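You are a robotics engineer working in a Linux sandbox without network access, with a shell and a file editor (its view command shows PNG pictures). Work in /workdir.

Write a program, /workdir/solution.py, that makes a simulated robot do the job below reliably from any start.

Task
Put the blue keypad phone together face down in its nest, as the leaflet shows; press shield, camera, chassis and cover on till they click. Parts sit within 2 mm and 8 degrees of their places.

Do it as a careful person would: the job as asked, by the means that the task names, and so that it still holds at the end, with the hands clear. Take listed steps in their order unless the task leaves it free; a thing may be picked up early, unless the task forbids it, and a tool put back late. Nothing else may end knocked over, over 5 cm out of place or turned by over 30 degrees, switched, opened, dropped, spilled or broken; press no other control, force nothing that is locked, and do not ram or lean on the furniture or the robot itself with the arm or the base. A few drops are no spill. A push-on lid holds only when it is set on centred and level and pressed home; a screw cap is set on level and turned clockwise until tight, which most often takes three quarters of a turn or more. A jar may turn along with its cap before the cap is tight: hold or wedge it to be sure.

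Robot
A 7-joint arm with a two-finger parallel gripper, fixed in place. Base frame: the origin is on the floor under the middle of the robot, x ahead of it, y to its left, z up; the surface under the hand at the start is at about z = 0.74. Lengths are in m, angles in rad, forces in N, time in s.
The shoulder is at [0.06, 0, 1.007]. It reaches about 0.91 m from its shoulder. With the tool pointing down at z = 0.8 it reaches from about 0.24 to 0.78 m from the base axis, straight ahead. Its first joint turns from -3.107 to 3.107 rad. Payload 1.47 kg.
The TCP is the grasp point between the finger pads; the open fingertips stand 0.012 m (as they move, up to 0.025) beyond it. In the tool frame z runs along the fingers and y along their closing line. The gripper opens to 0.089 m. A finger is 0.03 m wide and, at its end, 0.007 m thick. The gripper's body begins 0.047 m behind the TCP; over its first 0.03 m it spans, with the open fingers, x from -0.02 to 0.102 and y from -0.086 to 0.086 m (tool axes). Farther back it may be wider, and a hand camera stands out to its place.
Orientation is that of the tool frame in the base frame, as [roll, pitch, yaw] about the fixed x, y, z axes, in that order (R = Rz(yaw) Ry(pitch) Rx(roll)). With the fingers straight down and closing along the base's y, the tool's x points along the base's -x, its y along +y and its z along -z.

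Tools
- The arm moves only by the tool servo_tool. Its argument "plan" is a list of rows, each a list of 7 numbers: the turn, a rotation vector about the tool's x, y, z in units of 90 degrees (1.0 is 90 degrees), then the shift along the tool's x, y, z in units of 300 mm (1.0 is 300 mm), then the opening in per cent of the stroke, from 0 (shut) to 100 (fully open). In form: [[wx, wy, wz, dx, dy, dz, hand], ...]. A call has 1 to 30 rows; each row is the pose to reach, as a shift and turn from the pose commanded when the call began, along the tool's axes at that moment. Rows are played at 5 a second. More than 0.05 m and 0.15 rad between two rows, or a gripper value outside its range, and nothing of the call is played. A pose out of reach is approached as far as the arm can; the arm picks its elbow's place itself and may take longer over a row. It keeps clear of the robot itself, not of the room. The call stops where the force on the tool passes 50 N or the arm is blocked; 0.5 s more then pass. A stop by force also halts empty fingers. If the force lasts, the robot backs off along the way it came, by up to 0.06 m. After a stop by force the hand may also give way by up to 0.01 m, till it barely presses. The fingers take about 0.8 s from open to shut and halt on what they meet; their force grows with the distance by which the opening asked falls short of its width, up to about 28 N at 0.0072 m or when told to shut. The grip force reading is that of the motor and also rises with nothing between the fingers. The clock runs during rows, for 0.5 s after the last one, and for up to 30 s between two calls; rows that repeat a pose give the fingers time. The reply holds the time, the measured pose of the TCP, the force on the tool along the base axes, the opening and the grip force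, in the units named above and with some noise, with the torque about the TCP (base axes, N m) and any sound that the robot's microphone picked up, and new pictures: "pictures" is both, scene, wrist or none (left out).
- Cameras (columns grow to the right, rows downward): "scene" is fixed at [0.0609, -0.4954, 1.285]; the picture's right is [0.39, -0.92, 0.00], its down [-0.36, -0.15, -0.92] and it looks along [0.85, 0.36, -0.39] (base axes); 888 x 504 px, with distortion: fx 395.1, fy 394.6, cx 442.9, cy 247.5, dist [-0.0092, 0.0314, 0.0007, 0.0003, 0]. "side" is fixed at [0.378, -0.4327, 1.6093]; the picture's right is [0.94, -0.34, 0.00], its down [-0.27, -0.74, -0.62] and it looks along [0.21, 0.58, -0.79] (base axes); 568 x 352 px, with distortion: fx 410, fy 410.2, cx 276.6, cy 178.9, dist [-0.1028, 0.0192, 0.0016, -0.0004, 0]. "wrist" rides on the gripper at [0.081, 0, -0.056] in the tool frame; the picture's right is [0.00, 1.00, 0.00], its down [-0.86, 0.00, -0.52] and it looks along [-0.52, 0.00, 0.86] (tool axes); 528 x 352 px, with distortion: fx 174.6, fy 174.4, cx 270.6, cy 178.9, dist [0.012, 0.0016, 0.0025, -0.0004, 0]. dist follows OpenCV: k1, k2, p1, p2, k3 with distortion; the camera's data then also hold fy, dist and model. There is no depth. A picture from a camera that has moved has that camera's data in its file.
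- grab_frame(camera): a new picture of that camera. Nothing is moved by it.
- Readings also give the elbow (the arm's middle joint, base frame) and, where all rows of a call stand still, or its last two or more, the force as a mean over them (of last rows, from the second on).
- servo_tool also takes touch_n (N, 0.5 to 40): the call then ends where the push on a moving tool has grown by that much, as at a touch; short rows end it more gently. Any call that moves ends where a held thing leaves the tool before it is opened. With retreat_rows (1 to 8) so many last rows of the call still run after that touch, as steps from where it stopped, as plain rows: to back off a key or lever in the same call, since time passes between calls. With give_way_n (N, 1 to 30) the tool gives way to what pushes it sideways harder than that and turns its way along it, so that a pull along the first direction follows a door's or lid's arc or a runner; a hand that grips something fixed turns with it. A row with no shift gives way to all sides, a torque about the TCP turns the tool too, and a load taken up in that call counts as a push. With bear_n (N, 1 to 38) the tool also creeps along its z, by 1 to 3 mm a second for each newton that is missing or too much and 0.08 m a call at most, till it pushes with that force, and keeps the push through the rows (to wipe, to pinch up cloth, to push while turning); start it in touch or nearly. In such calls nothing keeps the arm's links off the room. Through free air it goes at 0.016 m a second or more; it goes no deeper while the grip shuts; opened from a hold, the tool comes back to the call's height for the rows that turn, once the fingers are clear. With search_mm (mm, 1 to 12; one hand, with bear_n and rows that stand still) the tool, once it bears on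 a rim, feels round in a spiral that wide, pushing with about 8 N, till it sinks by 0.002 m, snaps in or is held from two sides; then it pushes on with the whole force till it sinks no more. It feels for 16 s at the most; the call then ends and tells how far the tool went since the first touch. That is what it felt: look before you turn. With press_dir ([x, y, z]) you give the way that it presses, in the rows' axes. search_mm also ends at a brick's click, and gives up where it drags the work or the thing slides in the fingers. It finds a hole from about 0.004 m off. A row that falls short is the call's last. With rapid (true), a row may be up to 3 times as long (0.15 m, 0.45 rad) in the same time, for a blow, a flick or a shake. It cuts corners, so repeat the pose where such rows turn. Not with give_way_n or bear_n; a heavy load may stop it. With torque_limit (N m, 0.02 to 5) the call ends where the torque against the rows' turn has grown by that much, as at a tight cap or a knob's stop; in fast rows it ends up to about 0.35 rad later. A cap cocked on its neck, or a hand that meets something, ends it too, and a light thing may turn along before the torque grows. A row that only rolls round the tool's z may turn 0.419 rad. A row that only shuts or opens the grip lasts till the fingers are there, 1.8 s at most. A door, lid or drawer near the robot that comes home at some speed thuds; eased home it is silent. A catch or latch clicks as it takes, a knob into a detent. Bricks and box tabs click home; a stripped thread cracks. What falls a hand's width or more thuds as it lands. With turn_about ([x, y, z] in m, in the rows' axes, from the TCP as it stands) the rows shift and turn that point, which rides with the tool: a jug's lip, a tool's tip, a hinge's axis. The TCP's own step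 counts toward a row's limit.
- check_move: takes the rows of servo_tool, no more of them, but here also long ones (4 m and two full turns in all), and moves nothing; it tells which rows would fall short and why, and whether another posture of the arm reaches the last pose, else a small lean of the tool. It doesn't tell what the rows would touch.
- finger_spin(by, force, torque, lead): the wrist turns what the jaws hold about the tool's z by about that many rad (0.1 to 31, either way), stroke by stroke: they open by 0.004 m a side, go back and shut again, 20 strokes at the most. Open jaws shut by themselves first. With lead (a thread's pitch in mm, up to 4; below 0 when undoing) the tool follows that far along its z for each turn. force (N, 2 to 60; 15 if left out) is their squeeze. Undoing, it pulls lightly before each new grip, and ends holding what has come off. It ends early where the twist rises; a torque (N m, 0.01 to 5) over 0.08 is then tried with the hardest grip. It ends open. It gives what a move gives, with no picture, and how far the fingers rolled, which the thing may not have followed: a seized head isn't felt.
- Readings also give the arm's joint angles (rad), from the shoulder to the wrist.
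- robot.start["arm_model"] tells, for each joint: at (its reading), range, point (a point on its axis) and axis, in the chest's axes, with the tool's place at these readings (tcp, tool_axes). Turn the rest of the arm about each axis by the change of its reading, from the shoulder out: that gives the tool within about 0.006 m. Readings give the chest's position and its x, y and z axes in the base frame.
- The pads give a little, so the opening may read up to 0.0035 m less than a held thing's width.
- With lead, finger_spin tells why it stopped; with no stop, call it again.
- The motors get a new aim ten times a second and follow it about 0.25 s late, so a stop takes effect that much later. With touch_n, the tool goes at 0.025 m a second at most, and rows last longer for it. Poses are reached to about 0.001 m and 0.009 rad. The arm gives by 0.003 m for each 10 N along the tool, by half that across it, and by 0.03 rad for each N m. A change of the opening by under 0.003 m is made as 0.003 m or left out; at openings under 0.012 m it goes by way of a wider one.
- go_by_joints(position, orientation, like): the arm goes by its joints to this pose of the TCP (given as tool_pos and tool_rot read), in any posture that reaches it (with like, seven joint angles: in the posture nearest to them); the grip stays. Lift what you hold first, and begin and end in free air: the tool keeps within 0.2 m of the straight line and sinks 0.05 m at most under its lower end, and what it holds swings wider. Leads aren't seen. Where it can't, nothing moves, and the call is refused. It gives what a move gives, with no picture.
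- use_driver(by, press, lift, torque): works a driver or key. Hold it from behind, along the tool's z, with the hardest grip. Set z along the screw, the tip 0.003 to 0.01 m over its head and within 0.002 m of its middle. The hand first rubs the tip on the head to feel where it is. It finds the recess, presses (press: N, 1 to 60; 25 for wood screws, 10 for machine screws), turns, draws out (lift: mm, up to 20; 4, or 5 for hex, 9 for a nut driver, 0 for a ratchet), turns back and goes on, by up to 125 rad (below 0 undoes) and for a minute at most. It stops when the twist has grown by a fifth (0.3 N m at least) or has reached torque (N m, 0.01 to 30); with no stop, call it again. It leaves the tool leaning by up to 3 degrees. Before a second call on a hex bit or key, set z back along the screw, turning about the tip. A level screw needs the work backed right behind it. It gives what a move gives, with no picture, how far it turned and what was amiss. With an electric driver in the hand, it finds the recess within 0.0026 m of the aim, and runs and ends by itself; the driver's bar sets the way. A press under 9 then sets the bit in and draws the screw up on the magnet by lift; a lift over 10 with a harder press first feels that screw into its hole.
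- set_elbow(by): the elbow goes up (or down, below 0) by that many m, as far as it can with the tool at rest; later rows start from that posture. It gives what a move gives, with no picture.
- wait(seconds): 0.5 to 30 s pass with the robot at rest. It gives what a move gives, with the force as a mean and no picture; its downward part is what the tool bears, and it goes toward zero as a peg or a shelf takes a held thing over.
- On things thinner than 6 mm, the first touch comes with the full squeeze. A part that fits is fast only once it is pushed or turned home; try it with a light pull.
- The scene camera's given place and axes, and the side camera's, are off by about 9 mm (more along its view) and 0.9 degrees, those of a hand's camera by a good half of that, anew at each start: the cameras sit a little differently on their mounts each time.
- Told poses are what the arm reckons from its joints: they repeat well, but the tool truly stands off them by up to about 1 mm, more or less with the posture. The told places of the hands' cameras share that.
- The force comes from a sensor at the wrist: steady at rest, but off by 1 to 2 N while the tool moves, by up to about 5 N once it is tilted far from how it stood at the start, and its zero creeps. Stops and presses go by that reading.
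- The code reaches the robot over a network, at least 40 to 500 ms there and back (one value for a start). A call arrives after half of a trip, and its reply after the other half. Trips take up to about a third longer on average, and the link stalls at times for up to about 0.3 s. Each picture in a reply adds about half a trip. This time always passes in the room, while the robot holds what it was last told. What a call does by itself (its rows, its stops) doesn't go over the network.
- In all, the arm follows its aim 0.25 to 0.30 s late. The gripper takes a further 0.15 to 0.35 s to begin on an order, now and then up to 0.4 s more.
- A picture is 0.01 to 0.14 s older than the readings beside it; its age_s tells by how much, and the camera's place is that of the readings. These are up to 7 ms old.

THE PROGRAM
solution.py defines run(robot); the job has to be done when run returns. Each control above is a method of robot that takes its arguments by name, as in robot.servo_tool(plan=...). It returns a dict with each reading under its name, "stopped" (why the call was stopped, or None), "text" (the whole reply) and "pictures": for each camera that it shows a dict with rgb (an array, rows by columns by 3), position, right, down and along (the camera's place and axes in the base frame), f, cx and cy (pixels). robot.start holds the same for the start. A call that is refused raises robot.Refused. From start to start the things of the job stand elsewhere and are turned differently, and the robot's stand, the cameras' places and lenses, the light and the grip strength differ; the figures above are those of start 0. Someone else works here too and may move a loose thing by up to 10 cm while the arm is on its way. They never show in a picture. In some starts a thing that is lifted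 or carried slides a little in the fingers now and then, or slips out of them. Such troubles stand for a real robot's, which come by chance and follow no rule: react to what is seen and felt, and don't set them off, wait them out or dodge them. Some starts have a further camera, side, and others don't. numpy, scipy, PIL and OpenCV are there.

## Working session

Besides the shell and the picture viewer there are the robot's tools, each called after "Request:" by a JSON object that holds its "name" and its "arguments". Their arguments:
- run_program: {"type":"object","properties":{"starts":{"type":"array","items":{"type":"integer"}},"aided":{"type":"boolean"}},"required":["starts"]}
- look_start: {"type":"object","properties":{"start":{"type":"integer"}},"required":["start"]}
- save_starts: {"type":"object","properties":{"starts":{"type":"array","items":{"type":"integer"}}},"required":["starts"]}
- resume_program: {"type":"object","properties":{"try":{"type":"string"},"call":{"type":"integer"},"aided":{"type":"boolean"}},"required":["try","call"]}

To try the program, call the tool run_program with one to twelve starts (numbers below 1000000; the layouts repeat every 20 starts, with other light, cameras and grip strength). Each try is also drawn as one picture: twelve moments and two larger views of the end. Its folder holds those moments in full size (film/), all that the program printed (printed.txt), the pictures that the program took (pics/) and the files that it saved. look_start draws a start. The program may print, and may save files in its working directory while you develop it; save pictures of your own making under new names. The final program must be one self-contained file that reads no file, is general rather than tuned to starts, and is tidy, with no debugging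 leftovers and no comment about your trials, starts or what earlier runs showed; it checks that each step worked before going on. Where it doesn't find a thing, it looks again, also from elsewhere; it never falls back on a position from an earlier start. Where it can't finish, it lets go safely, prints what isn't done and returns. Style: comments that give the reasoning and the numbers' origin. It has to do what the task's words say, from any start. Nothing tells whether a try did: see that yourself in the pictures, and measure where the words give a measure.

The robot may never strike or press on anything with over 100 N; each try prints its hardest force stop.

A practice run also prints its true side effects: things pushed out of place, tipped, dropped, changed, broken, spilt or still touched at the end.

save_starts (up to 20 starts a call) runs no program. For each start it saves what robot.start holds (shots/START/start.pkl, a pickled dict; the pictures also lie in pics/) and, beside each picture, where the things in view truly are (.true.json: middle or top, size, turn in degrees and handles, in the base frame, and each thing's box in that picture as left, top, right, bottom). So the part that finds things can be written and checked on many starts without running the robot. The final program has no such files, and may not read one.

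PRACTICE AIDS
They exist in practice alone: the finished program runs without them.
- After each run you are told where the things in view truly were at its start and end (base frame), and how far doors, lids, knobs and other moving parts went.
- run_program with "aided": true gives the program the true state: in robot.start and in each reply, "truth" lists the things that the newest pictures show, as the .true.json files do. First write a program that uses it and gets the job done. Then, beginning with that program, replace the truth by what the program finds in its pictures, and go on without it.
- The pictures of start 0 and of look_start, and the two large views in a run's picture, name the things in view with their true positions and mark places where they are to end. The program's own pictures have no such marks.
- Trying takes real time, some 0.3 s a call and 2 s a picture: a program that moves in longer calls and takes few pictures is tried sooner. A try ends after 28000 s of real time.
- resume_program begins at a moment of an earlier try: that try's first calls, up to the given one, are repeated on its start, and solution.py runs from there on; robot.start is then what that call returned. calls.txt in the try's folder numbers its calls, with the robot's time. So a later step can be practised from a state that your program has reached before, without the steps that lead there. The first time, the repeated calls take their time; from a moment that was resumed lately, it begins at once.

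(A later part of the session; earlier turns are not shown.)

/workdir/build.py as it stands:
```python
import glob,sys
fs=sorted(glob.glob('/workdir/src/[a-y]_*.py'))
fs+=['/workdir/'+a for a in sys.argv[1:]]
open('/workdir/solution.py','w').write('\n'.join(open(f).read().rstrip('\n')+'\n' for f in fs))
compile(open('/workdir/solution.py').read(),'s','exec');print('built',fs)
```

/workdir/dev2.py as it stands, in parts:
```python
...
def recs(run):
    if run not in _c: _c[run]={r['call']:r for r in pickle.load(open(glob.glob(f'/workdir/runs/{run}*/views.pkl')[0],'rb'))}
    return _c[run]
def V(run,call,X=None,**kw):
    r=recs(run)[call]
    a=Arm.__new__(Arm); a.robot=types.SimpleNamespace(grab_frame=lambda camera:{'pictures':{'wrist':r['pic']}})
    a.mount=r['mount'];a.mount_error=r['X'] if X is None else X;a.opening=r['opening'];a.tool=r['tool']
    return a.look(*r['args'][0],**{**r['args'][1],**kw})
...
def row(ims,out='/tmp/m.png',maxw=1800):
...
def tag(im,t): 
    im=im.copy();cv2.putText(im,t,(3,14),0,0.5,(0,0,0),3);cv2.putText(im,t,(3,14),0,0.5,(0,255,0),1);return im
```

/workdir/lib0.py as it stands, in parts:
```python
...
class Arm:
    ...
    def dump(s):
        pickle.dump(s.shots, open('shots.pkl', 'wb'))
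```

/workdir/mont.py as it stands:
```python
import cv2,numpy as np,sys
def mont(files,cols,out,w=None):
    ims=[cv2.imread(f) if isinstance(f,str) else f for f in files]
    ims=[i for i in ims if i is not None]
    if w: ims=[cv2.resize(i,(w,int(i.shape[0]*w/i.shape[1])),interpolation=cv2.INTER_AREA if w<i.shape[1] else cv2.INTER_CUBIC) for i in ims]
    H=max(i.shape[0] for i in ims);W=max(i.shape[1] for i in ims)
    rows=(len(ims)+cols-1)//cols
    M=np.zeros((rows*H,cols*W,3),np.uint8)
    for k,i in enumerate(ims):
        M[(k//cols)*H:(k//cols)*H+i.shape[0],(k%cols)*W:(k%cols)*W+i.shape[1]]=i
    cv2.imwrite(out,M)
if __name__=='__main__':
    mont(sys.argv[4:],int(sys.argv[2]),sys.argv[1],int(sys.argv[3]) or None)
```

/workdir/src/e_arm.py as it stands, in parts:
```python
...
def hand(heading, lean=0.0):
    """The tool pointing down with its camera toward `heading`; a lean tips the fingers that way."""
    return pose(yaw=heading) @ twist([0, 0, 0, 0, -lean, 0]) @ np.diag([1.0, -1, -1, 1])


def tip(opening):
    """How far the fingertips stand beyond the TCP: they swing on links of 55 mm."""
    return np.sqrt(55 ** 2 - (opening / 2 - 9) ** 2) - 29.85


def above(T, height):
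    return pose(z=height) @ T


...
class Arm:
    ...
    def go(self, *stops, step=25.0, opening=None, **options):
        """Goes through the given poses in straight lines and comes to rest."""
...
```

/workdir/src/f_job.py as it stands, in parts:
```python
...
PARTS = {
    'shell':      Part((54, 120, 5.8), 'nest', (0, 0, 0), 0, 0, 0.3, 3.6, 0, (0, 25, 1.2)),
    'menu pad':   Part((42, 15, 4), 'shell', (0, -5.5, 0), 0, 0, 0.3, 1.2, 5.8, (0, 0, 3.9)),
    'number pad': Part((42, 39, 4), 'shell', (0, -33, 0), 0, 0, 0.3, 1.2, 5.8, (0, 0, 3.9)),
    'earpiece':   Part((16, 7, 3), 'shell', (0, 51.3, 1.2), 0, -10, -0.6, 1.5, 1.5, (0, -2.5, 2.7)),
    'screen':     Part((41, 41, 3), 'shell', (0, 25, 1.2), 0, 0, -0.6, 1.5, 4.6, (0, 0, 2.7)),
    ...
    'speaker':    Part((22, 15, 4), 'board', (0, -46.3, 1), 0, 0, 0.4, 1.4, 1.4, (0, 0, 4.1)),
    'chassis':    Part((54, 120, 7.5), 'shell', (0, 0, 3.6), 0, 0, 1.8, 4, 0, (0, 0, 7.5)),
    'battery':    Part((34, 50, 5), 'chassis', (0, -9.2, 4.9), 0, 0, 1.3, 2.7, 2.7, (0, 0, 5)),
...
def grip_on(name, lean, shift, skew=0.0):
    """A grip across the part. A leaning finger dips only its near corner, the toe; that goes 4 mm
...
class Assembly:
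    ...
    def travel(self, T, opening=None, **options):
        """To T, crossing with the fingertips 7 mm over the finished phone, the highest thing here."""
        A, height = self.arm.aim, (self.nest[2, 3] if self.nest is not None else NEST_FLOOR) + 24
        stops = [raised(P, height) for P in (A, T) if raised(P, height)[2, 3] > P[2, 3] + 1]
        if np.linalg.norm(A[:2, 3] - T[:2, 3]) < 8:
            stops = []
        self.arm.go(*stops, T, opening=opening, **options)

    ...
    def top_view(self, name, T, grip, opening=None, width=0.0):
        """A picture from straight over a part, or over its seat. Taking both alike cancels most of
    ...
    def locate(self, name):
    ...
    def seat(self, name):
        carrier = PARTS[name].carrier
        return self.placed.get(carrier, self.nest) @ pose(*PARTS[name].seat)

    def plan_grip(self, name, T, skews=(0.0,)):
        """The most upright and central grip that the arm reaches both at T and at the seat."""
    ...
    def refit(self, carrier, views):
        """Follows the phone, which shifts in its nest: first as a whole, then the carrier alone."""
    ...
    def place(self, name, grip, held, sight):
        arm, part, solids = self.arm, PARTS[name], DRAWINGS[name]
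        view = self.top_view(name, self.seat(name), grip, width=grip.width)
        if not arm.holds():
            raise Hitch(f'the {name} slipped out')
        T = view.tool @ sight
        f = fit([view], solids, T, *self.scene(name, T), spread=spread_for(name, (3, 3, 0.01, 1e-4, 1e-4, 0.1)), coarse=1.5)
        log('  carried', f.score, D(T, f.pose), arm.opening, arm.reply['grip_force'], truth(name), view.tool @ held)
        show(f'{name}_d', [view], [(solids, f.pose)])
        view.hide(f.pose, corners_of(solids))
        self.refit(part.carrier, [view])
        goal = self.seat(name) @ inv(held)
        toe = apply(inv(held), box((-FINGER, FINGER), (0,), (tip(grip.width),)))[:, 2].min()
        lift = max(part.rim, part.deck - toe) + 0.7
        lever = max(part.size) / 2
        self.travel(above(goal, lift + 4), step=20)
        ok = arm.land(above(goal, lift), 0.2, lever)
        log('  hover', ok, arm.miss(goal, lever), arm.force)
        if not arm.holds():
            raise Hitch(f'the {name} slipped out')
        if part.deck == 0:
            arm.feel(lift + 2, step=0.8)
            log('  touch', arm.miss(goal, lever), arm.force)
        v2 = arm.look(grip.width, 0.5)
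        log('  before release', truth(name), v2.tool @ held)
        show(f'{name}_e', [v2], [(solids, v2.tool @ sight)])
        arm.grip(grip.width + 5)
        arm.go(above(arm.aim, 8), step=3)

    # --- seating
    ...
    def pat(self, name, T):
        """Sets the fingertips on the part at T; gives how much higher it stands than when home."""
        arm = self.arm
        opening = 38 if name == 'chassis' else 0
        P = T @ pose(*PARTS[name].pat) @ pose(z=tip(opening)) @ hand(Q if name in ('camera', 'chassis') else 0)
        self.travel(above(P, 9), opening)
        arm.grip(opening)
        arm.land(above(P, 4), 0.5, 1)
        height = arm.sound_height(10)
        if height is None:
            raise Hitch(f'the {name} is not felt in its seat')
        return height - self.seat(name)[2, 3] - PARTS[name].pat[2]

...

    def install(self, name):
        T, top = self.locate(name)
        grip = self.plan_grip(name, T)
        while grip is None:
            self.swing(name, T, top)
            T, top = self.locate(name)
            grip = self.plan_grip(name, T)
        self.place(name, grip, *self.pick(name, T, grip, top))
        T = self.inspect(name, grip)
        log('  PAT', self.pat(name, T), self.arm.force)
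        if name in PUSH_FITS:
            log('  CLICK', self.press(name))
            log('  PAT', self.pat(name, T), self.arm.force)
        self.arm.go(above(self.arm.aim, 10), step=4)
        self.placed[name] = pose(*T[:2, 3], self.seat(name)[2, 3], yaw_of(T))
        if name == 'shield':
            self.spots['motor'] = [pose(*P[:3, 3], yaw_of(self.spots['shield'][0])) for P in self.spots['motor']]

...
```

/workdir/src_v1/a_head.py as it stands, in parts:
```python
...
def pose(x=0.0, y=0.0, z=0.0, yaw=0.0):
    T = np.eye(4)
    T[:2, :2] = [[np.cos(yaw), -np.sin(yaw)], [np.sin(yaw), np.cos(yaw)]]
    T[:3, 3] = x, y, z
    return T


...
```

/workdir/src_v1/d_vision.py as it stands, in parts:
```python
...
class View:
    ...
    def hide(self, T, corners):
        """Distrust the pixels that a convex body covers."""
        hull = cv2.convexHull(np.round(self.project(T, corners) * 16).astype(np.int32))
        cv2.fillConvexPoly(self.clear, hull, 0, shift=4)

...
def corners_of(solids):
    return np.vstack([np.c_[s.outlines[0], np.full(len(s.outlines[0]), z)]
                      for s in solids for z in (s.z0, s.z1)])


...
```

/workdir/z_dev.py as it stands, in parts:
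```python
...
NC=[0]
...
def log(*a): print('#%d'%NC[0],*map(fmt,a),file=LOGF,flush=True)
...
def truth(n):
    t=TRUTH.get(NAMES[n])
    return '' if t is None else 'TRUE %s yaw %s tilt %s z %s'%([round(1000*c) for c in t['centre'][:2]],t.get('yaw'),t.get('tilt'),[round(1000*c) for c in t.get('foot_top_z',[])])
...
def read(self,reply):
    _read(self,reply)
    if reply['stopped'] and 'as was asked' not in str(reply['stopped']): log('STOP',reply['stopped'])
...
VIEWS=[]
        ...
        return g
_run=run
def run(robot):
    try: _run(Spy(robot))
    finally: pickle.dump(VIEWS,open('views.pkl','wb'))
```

```bash
cd /workdir && cat > t9.py <<'EOF'
from dev2 import *
ims=[]
for run,calls in (('013_start14',(399,401,427,458,466)),('013_start1',(382,384,404))):
    for c in calls:
        v=V(run,c)
        im=(255*np.clip(v.rgb/255*1.3,0,1)**0.55).astype(np.uint8)[:,:,::-1]
        ims.append(tag(cv2.resize(im[60:352,150:390],None,fx=2,fy=2,interpolation=cv2.INTER_CUBIC),f'{run} {c}'))
row(ims,maxw=2000)
EOF
python t9.py
```

```text
Traceback (most recent call last):
  File "/workdir/t9.py", line 5, in <module>
    v=V(run,c)
  File "/workdir/dev2.py", line 12, in V
    r=recs(run)[call]
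      ~~~~~~~~~^^^^^^
KeyError: 382
```

View /tmp/m.png

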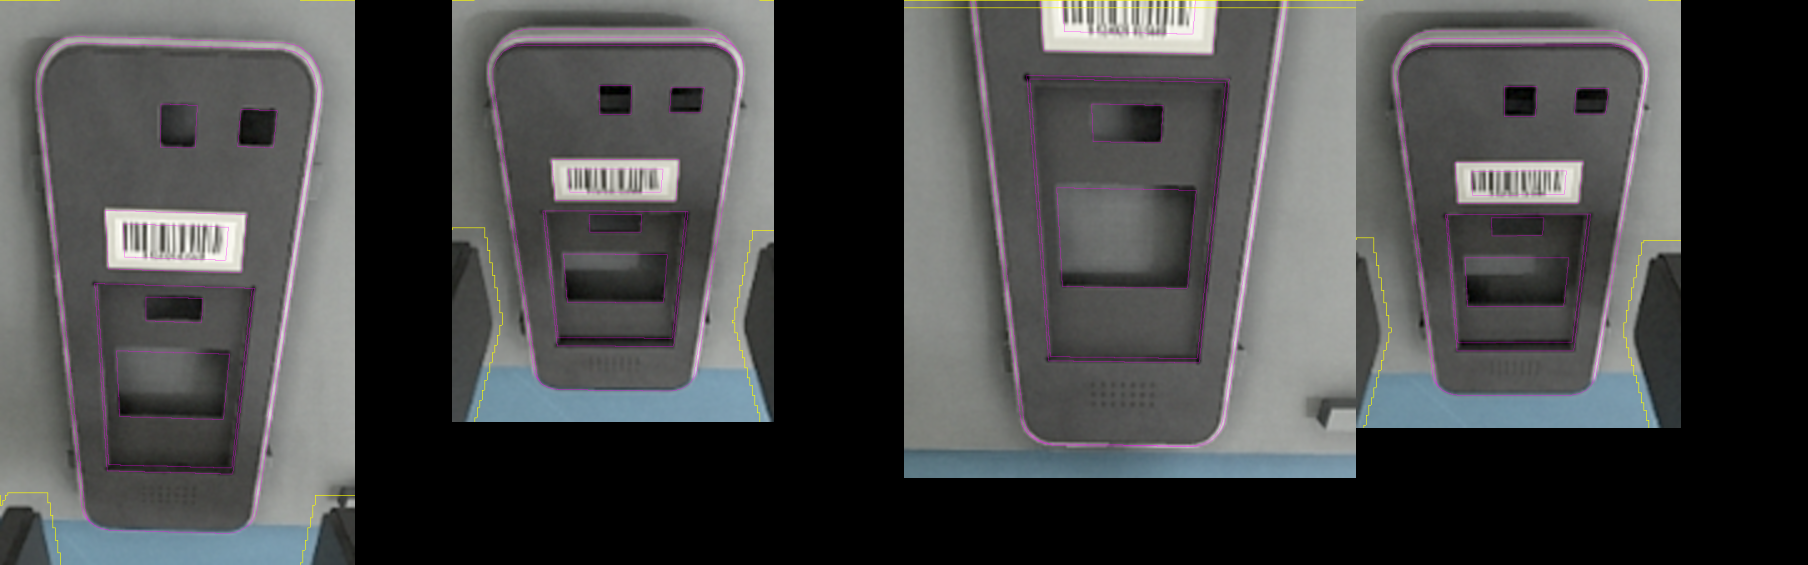

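```bash
cd /workdir && sed -i "s#glob.glob(f'/workdir/runs/{run}\*/views.pkl')\[0\]#(glob.glob(f'/workdir/runs/{run}/views.pkl')+glob.glob(f'/workdir/runs/{run}*/views.pkl'))[0]#" dev2.py && python t9.py
```

```text
(no output)
```

View /tmp/m.png

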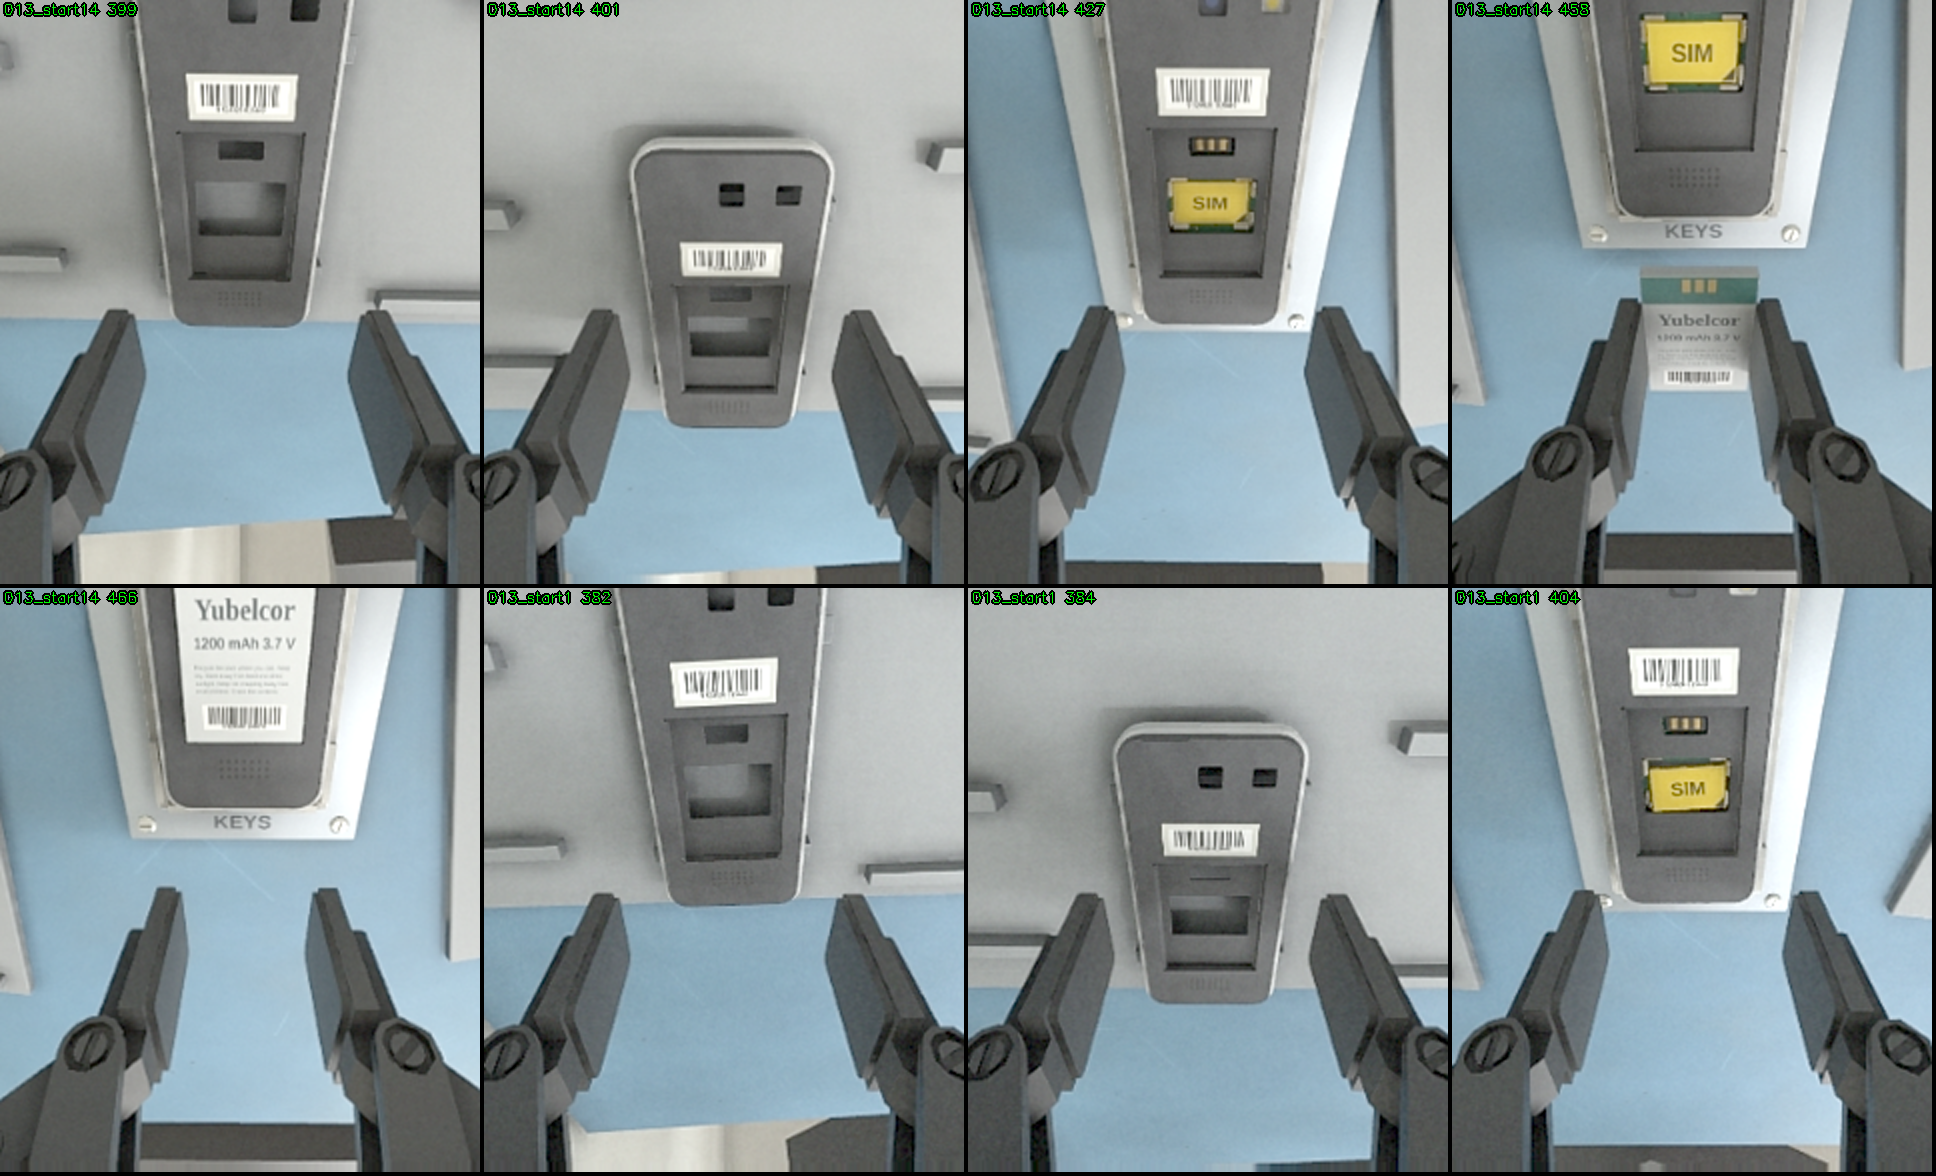

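```bash
cd /workdir && ls runs/013_start1 runs/013_start1/film | head -40; tail -14 runs/013_start1/calls.txt | cut -c1-600
```

```text
runs/013_start1:
calls.txt
film
film.png
log.txt
ov_028_shell_a0.jpg
ov_030_shell_b0.jpg
ov_036_shell_c0.jpg
ov_039_shell_d0.jpg
ov_043_shell_e0.jpg
ov_047_shell_f0.jpg
ov_055_menu-pad_a0.jpg
ov_057_menu-pad_b0.jpg
ov_064_menu-pad_c0.jpg
ov_067_menu-pad_d0.jpg
ov_078_menu-pad_e0.jpg
ov_082_menu-pad_f0.jpg
ov_090_number-pad_a0.jpg
ov_092_number-pad_b0.jpg
ov_096_number-pad_c0.jpg
ov_099_number-pad_d0.jpg
ov_104_number-pad_e0.jpg
ov_108_number-pad_f0.jpg
ov_116_earpiece_a0.jpg
ov_118_earpiece_b0.jpg
ov_122_earpiece_c0.jpg
ov_125_earpiece_d0.jpg
ov_128_earpiece_e0.jpg
ov_132_earpiece_f0.jpg
ov_141_screen_a0.jpg
ov_143_screen_b0.jpg
ov_148_screen_c0.jpg
ov_151_screen_d0.jpg
ov_155_screen_e0.jpg
ov_159_screen_f0.jpg
ov_167_board_a0.jpg
ov_169_board_b0.jpg
ov_176_board_c0.jpg
ov_179_board_d0.jpg
ov_185_board_e0.jpg
404 695.0 s grab_frame
405 697.7 s servo_tool
406 699.4 s servo_tool
407 700.8 s servo_tool
408 702.8 s servo_tool
409 703.8 s servo_tool
410 705.3 s servo_tool
411 706.7 s servo_tool
412 708.7 s servo_tool
413 711.1 s servo_tool
414 713.4 s servo_tool
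415 714.9 s servo_tool
416 716.8 s servo_tool
417 716.9 s grab_frame
```

View /workdir/runs/013_start1/film.png

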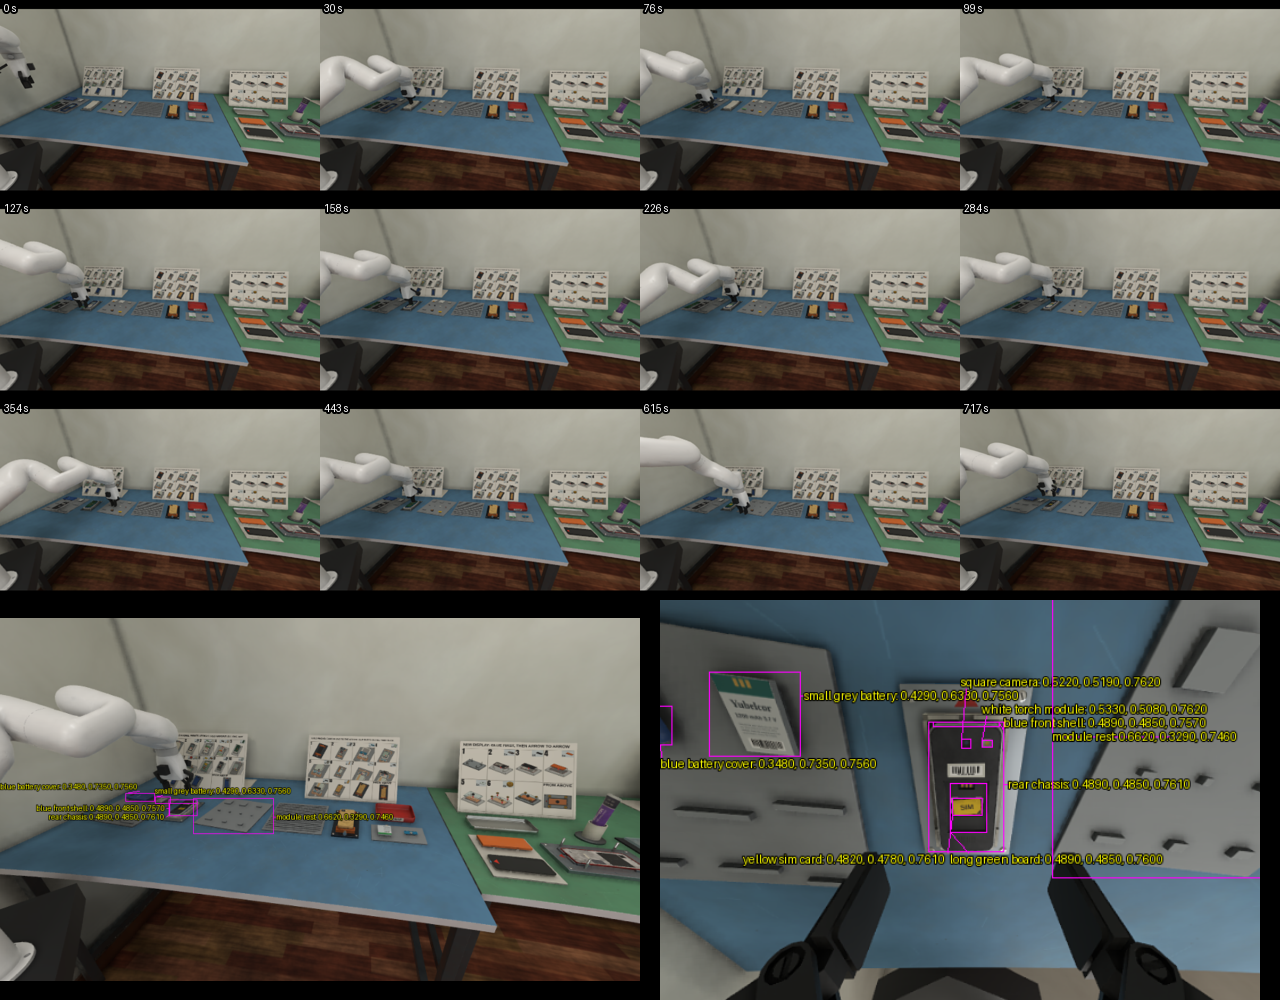

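```bash
cd /workdir && cat > t9.py <<'EOF'
from dev2 import *
fs=[f for p in ('013_start14/ov_410*','013_start14/ov_427*','013_start14/ov_458*','013_start14/ov_466*','013_start14/ov_497*','013_start1/ov_347*','013_start1/ov_343*','013_start14/ov_206*','013_start14/ov_199*','013_start14/ov_196*','013_start14/ov_313*','013_start14/ov_316*') for f in glob.glob('runs/'+p)]
row([tag(cv2.imread(f),f[9:]) for f in fs],maxw=2000)
EOF
python t9.py
```

```text
(no output)
```

View /tmp/m.png

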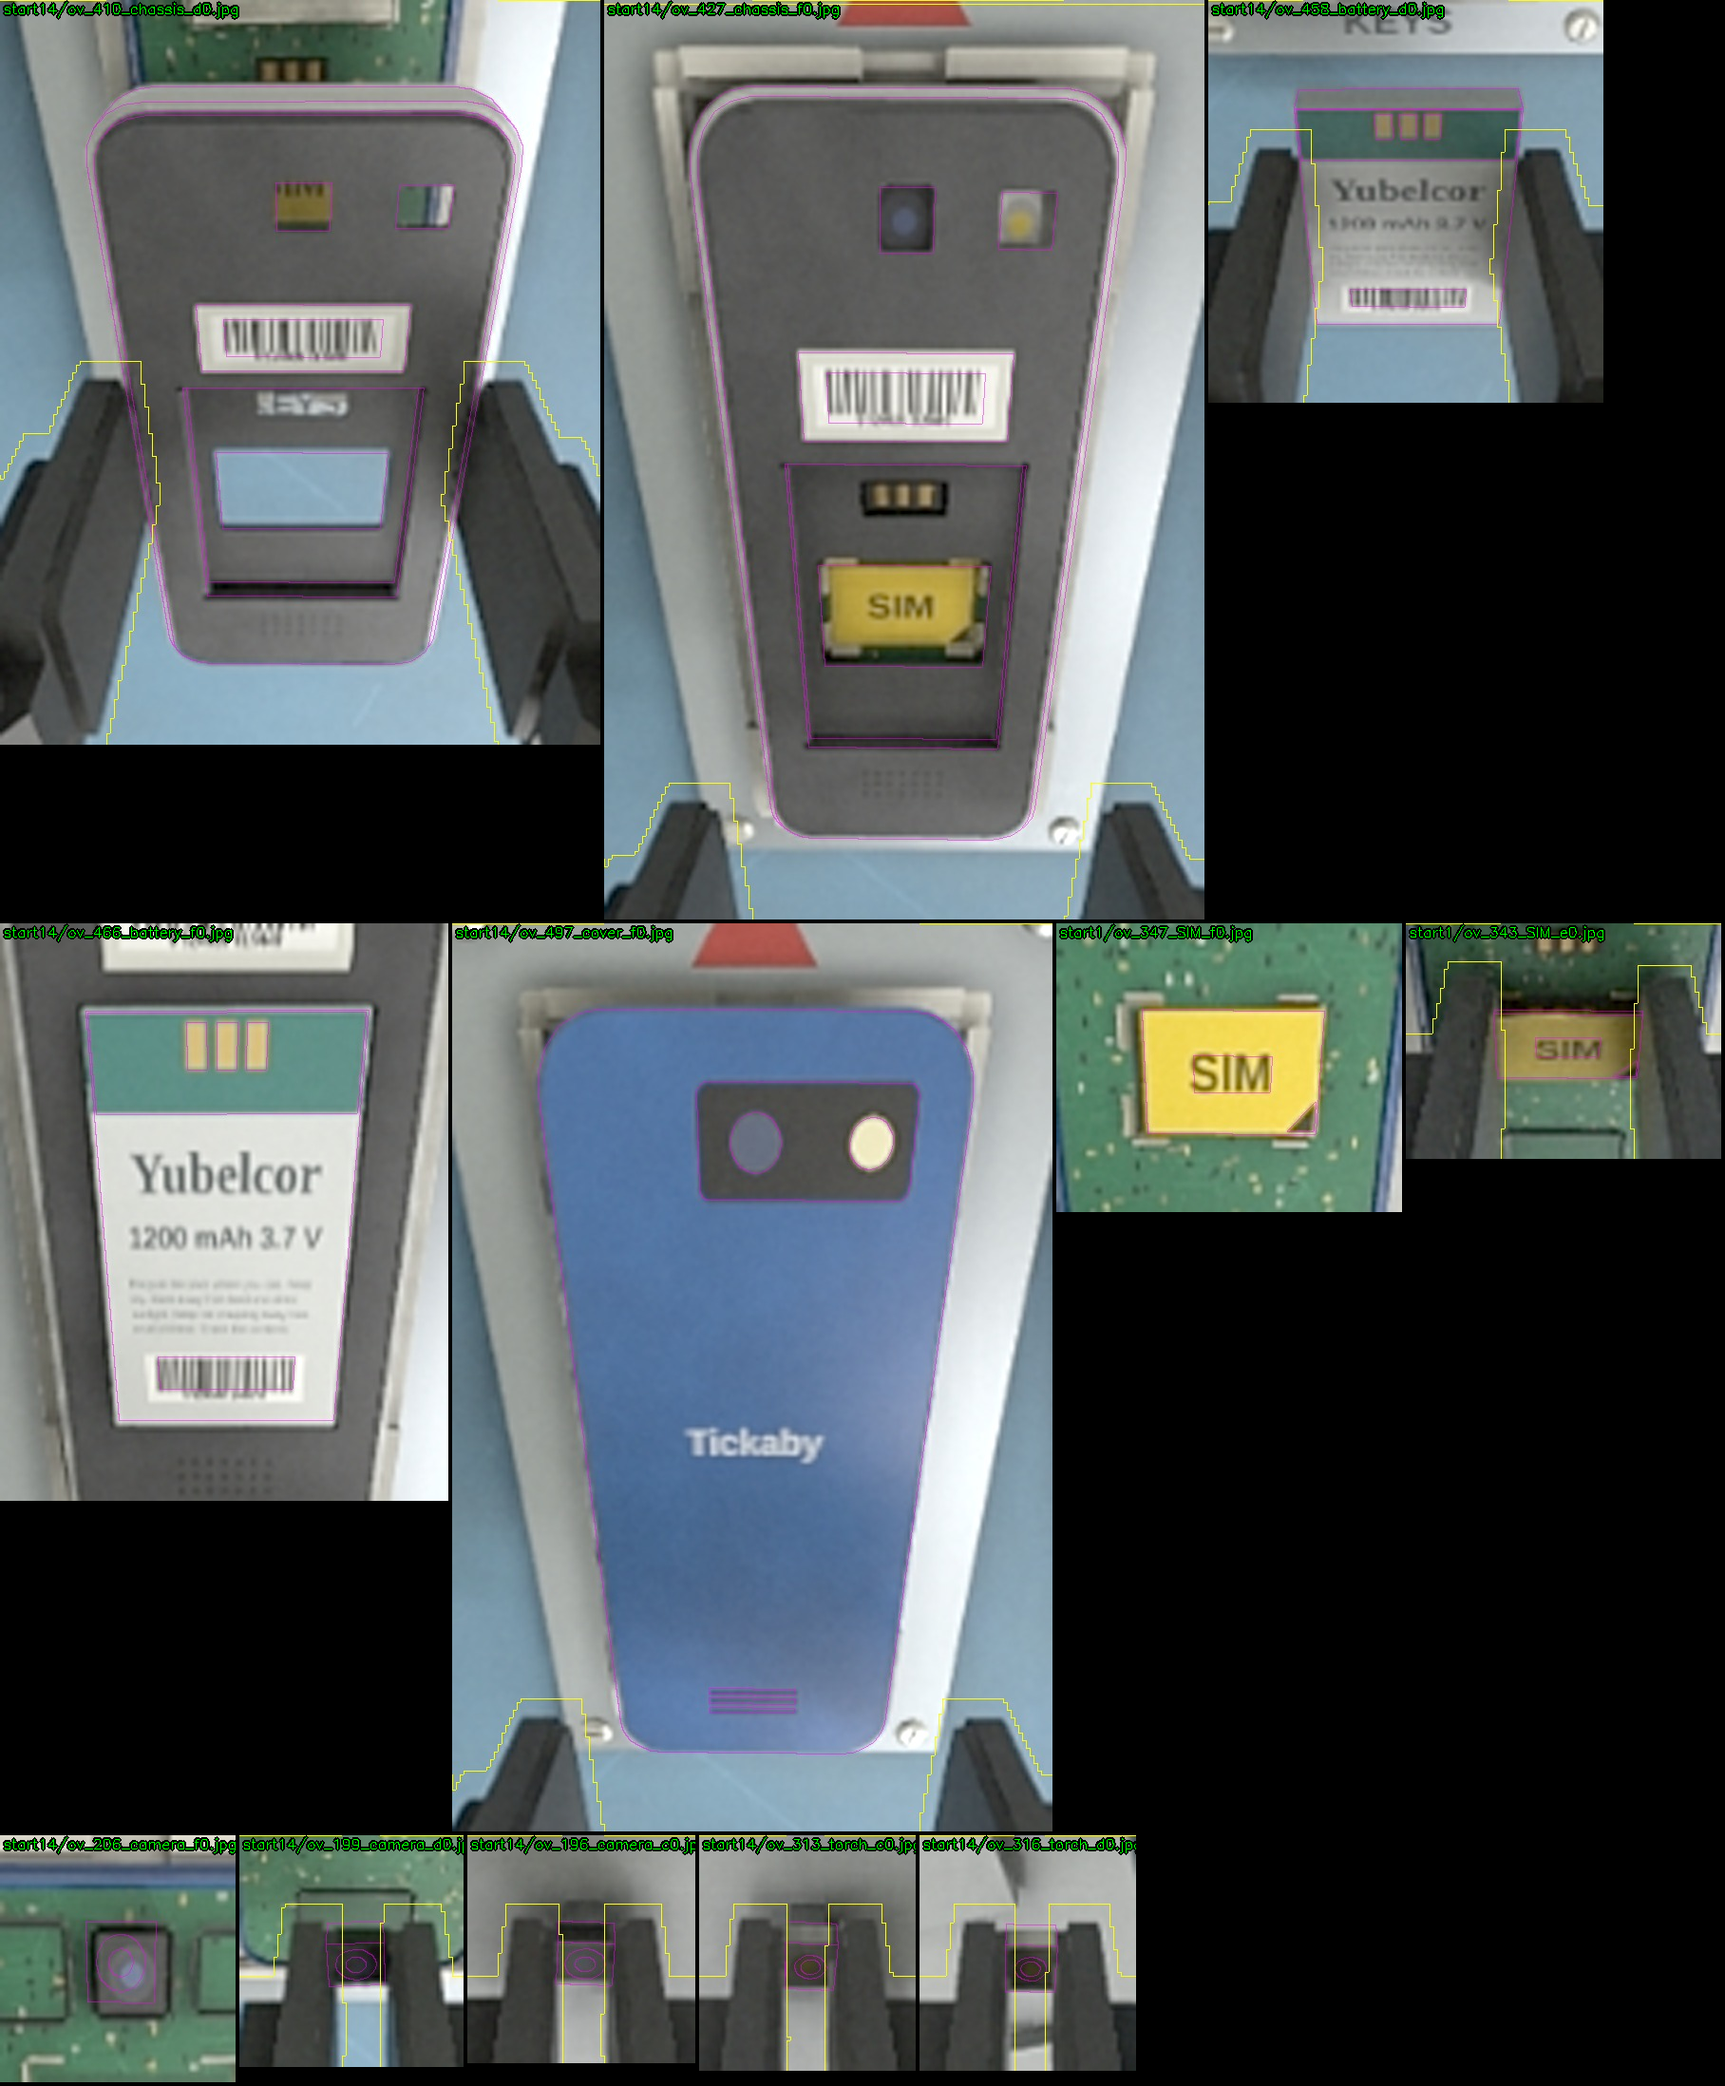

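```bash
cd /workdir
python - <<'EOF'
import re
p='src/f_job.py';s=open(p).read()
s=s.replace("0, 0, 1.8, 4, 0, (0, 0, 7.5)),","0, 0, 1.8, 4, 0, (0, 4, 4.9)),")
s=s.replace("""        opening = 38 if name == 'chassis' else 0
        P = T @ pose(*PARTS[name].pat) @ pose(z=tip(opening)) @ hand(Q if name in ('camera', 'chassis') else 0)
        self.travel(above(P, 9), opening)
        arm.grip(opening)
""","""        P = T @ pose(*PARTS[name].pat) @ pose(z=tip(0)) @ hand(Q if name == 'camera' else 0)
        self.travel(above(P, 9), 0)
        arm.grip(0)
""")
s=s.replace("""        view.hide(f.pose, corners_of(solids))
        self.refit(part.carrier, [view])
""","")
s=s.replace("""        arm.grip(grip.width + 5)
        arm.go(above(arm.aim, 8), step=3)
""","""        arm.grip(grip.width + 0.6)
        log('  eased', arm.opening, arm.reply['grip_force'])
        arm.grip(grip.width + 5)
        arm.go(above(arm.aim, 8), step=3)
""")
s=s.replace("""    def install(self, name):
        T, top = self.locate(name)
""","""    def install(self, name):
        grip = self.plan_grip(name, self.spots[name][0]) or grip_on(name, 0, 0)
        if name != 'shell':
            self.refit(PARTS[name].carrier, [self.top_view(name, self.seat(name), grip, 60)])
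            log('  carrier truth', truth(PARTS[name].carrier), self.placed[PARTS[name].carrier])
        T, top = self.locate(name)
""")
open(p,'w').write(s)
p='z_dev.py';s=open(p).read()
s=s.replace("_run=run","""_install=Assembly.install
STATES={}
def install(self,name):
    a=self.arm
    STATES[name]=dict(call=NC[0],job={k:pickle.loads(pickle.dumps(v)) for k,v in self.__dict__.items() if k!='arm'},arm={k:getattr(a,k) for k in ('aim','asked','mount','mount_error')})
    log('#### INSTALL',name)
    return _install(self,name)
Assembly.install=install
_run=run""")
s=s.replace("finally: pickle.dump(VIEWS,open('views.pkl','wb'))","finally: pickle.dump(VIEWS,open('views.pkl','wb'));pickle.dump(STATES,open('states.pkl','wb'))")
open(p,'w').write(s)
EOF
python build.py z_dev.py
```

```text
built ['/workdir/src/a_head.py', '/workdir/src/b_shapes.py', '/workdir/src/c_parts.py', '/workdir/src/d_vision.py', '/workdir/src/e_arm.py', '/workdir/src/f_job.py', '/workdir/z_dev.py']
```

Request:
{"name": "run_program", "arguments": {"starts": [2,7,15,19], "aided": true}}

```text
start 2: the program ran to its end; ended at 1189 s after 599 calls; force stops 0; side effects: none; picture: runs/014_start2/film.png
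truly, at the start (base frame, m): blue front shell middle [0.5, 0.221, 0.756], turned -81.0 degrees; white number pad middle [0.707, -0.095, 0.755], turned -78.0 degrees; green menu pad middle [0.546, -0.057, 0.755], turned -78.0 degrees; long green board middle [0.473, 0.395, 0.754], turned -81.0 degrees; small screen module middle [0.692, -0.021, 0.754], turned -78.0 degrees; black earpiece middle [0.617, -0.039, 0.754], turned -78.0 degrees; white torch module middle [0.639, -0.143, 0.755], turned -78.0 degrees; coin motor middle [0.649, -0.194, 0.755], turned -78.0 degrees; ringer speaker middle [0.561, -0.13, 0.755], turned -78.0 degrees; yellow sim card middle [0.576, -0.201, 0.753], turned -78.0 degrees; small grey battery middle [0.63, 0.249, 0.756], turned -81.0 degrees; steel board shield middle [0.723, -0.17, 0.755], turned -78.0 degrees; square camera middle [0.628, -0.091, 0.755], turned -78.0 degrees; rear chassis middle [0.486, 0.308, 0.757], turned -81.0 degrees; blue battery cover middle [0.61, 0.377, 0.756], turned 9.0 degrees; housing rest middle [0.54, 0.316, 0.746], turned -81.0 degrees
truly, at the end (base frame, m): blue front shell middle [0.639, 0.097, 0.757], turned -90.0 degrees; white number pad middle [0.602, 0.097, 0.757], turned -89.0 degrees; green menu pad middle [0.633, 0.097, 0.756], turned -90.0 degrees; long green board middle [0.639, 0.097, 0.76], turned -90.0 degrees; small screen module middle [0.664, 0.097, 0.757], turned -90.0 degrees; ringer speaker middle [0.593, 0.097, 0.763], turned -90.0 degrees; yellow sim card middle [0.63, 0.097, 0.761], turned -90.0 degrees; small grey battery middle [0.629, 0.096, 0.766], turned -90.0 degrees; steel board shield middle [0.666, 0.097, 0.761], turned -90.0 degrees; rear chassis middle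 [0.638, 0.097, 0.763], turned -90.0 degrees; blue battery cover middle [0.638, 0.097, 0.768], turned -90.0 degrees; module rest middle [0.638, -0.114, 0.746], turned -78.0 degrees; housing rest middle [0.54, 0.316, 0.746], turned -81.0 degrees; leaflet middle [0.899, 0.082, 0.873], turned -92.0 degrees

start 7: the program ran to its end; ended at 911 s after 545 calls; force stops 0; side effects: none; picture: runs/014_start7/film.png
truly, at the start (base frame, m): blue front shell middle [0.412, 0.55, 0.756], turned -38.0 degrees; white number pad middle [0.731, 0.337, 0.755], turned -56.0 degrees; green menu pad middle [0.567, 0.312, 0.755], turned -56.0 degrees; long green board middle [0.273, 0.658, 0.754], turned -38.0 degrees; small screen module middle [0.689, 0.399, 0.754], turned -56.0 degrees; white torch module middle [0.685, 0.267, 0.755], turned -56.0 degrees; coin motor middle [0.714, 0.223, 0.755], turned -56.0 degrees; ringer speaker middle [0.609, 0.249, 0.755], turned -56.0 degrees; yellow sim card middle [0.649, 0.189, 0.753], turned -56.0 degrees; small grey battery middle [0.487, 0.66, 0.756], turned -38.0 degrees; steel board shield middle [0.773, 0.273, 0.755], turned -56.0 degrees; rear chassis middle [0.342, 0.604, 0.757], turned -38.0 degrees; blue battery cover middle [0.384, 0.74, 0.756], turned 52.0 degrees; module rest middle [0.674, 0.293, 0.746], turned -56.0 degrees; housing rest middle [0.376, 0.647, 0.746], turned -38.0 degrees
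truly, at the end (base frame, m): blue front shell middle [0.524, 0.45, 0.757], turned -45.0 degrees; white number pad middle [0.501, 0.426, 0.756], turned -45.0 degrees; green menu pad middle [0.521, 0.446, 0.756], turned -45.0 degrees; long green board middle [0.524, 0.45, 0.76], turned -45.0 degrees; small screen module middle [0.542, 0.468, 0.757], turned -45.0 degrees; white torch module middle [0.568, 0.473, 0.762], turned -45.0 degrees; coin motor middle [0.547, 0.494, 0.761], turned -43.0 degrees; ringer speaker middle [0.492, 0.418, 0.762], turned -45.0 degrees; yellow sim card middle [0.518, 0.444, 0.76], turned -45.0 degrees; small grey battery middle [0.518, 0.444, 0.766], turned -45.0 degrees; steel board shield middle [0.543, 0.469, 0.761], turned -45.0 degrees; rear chassis middle [0.524, 0.45, 0.761], turned -45.0 degrees; blue battery cover middle [0.384, 0.74, 0.756], turned 52.0 degrees; module rest middle [0.674, 0.293, 0.746], turned -56.0 degrees; ribbed rest middle [0.892, 0.11, 0.745], turned -45.0 degrees
Not done: the cover is out of reach

start 15: the program ran to its end; ended at 86 s after 38 calls; force stops 0; side effects: none; picture: runs/014_start15/film.png
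truly, at the start (base frame, m): blue front shell middle [0.406, 0.546, 0.756], turned -42.0 degrees; white number pad middle [0.704, 0.313, 0.755], turned -39.0 degrees; green menu pad middle [0.555, 0.241, 0.755], turned -39.0 degrees; long green board middle [0.276, 0.665, 0.754], turned -42.0 degrees; small screen module middle [0.646, 0.36, 0.754], turned -39.0 degrees; black earpiece middle [0.599, 0.3, 0.754], turned -39.0 degrees; ringer speaker middle [0.613, 0.194, 0.755], turned -39.0 degrees; yellow sim card middle [0.668, 0.148, 0.753], turned -39.0 degrees; small grey battery middle [0.489, 0.649, 0.756], turned -42.0 degrees; steel board shield middle [0.764, 0.264, 0.755], turned -39.0 degrees; rear chassis middle [0.341, 0.605, 0.757], turned -42.0 degrees; blue battery cover middle [0.394, 0.737, 0.756], turned 48.0 degrees; module rest middle [0.662, 0.254, 0.746], turned -39.0 degrees
truly, at the end (base frame, m): blue front shell middle [0.406, 0.546, 0.756], turned -42.0 degrees; white number pad middle [0.704, 0.313, 0.755], turned -39.0 degrees; green menu pad middle [0.555, 0.241, 0.755], turned -39.0 degrees; long green board middle [0.276, 0.665, 0.754], turned -42.0 degrees; small screen module middle [0.646, 0.36, 0.754], turned -39.0 degrees; ringer speaker middle [0.613, 0.194, 0.755], turned -39.0 degrees; yellow sim card middle [0.668, 0.148, 0.753], turned -39.0 degrees; small grey battery middle [0.489, 0.649, 0.756], turned -42.0 degrees; steel board shield middle [0.764, 0.264, 0.755], turned -39.0 degrees; rear chassis middle [0.341, 0.605, 0.757], turned -42.0 degrees; blue battery cover middle [0.394, 0.737, 0.756], turned 48.0 degrees; housing rest middle [0.378, 0.646, 0.746], turned -42.0 degrees; module rest middle [0.662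, 0.254, 0.746], turned -39.0 degrees; leaflet middle [0.732, 0.653, 0.873], turned -44.0 degrees
Not done: the shell is not in sight

start 19: the program ran to its end; ended at 29 s after 13 calls; force stops 0; side effects: none; picture: runs/014_start19/film.png
truly, at the start (base frame, m): blue front shell middle [0.265, 0.547, 0.756], turned -61.0 degrees; white number pad middle [0.621, 0.41, 0.755], turned -45.0 degrees; green menu pad middle [0.466, 0.353, 0.755], turned -45.0 degrees; long green board middle [0.179, 0.7, 0.754], turned -61.0 degrees; small screen module middle [0.568, 0.463, 0.754], turned -45.0 degrees; black earpiece middle [0.515, 0.407, 0.754], turned -45.0 degrees; white torch module middle [0.59, 0.332, 0.755], turned -45.0 degrees; coin motor middle [0.627, 0.296, 0.755], turned -45.0 degrees; ringer speaker middle [0.519, 0.3, 0.755], turned -45.0 degrees; yellow sim card middle [0.57, 0.25, 0.753], turned -45.0 degrees; small grey battery middle [0.377, 0.619, 0.756], turned -61.0 degrees; steel board shield middle [0.676, 0.356, 0.755], turned -45.0 degrees; square camera middle [0.552, 0.37, 0.755], turned -45.0 degrees; rear chassis middle [0.222, 0.623, 0.757], turned -61.0 degrees; blue battery cover middle [0.313, 0.732, 0.756], turned 29.0 degrees; housing rest middle [0.27, 0.65, 0.746], turned -61.0 degrees
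truly, at the end (base frame, m): blue front shell middle [0.265, 0.547, 0.756], turned -61.0 degrees; white number pad middle [0.621, 0.41, 0.755], turned -45.0 degrees; green menu pad middle [0.466, 0.353, 0.755], turned -45.0 degrees; long green board middle [0.179, 0.7, 0.754], turned -61.0 degrees; small screen module middle [0.568, 0.463, 0.754], turned -45.0 degrees; black earpiece middle [0.515, 0.407, 0.754], turned -45.0 degrees; white torch module middle [0.59, 0.332, 0.755], turned -45.0 degrees; coin motor middle [0.627, 0.296, 0.755], turned -45.0 degrees; ringer speaker middle [0.519, 0.3, 0.755], turned -45.0 degrees; yellow sim card middle [0.57, 0.25, 0.753], turned -45.0 degrees; small grey battery middle [0.377, 0.619, 0.756], turned -61.0 degrees; steel board shield middle [0.676, 0.356, 0.755], turned -45.0 degrees; square camera middle [0.552, 0.37, 0.755], turned -45.0 degrees; rear chassis middle [0.222, 0.623, 0.757], turned -61.0 degrees; blue battery cover middle [0.313, 0.732, 0.756], turned 29.0 degrees
Not done: the nest is not in sight
```

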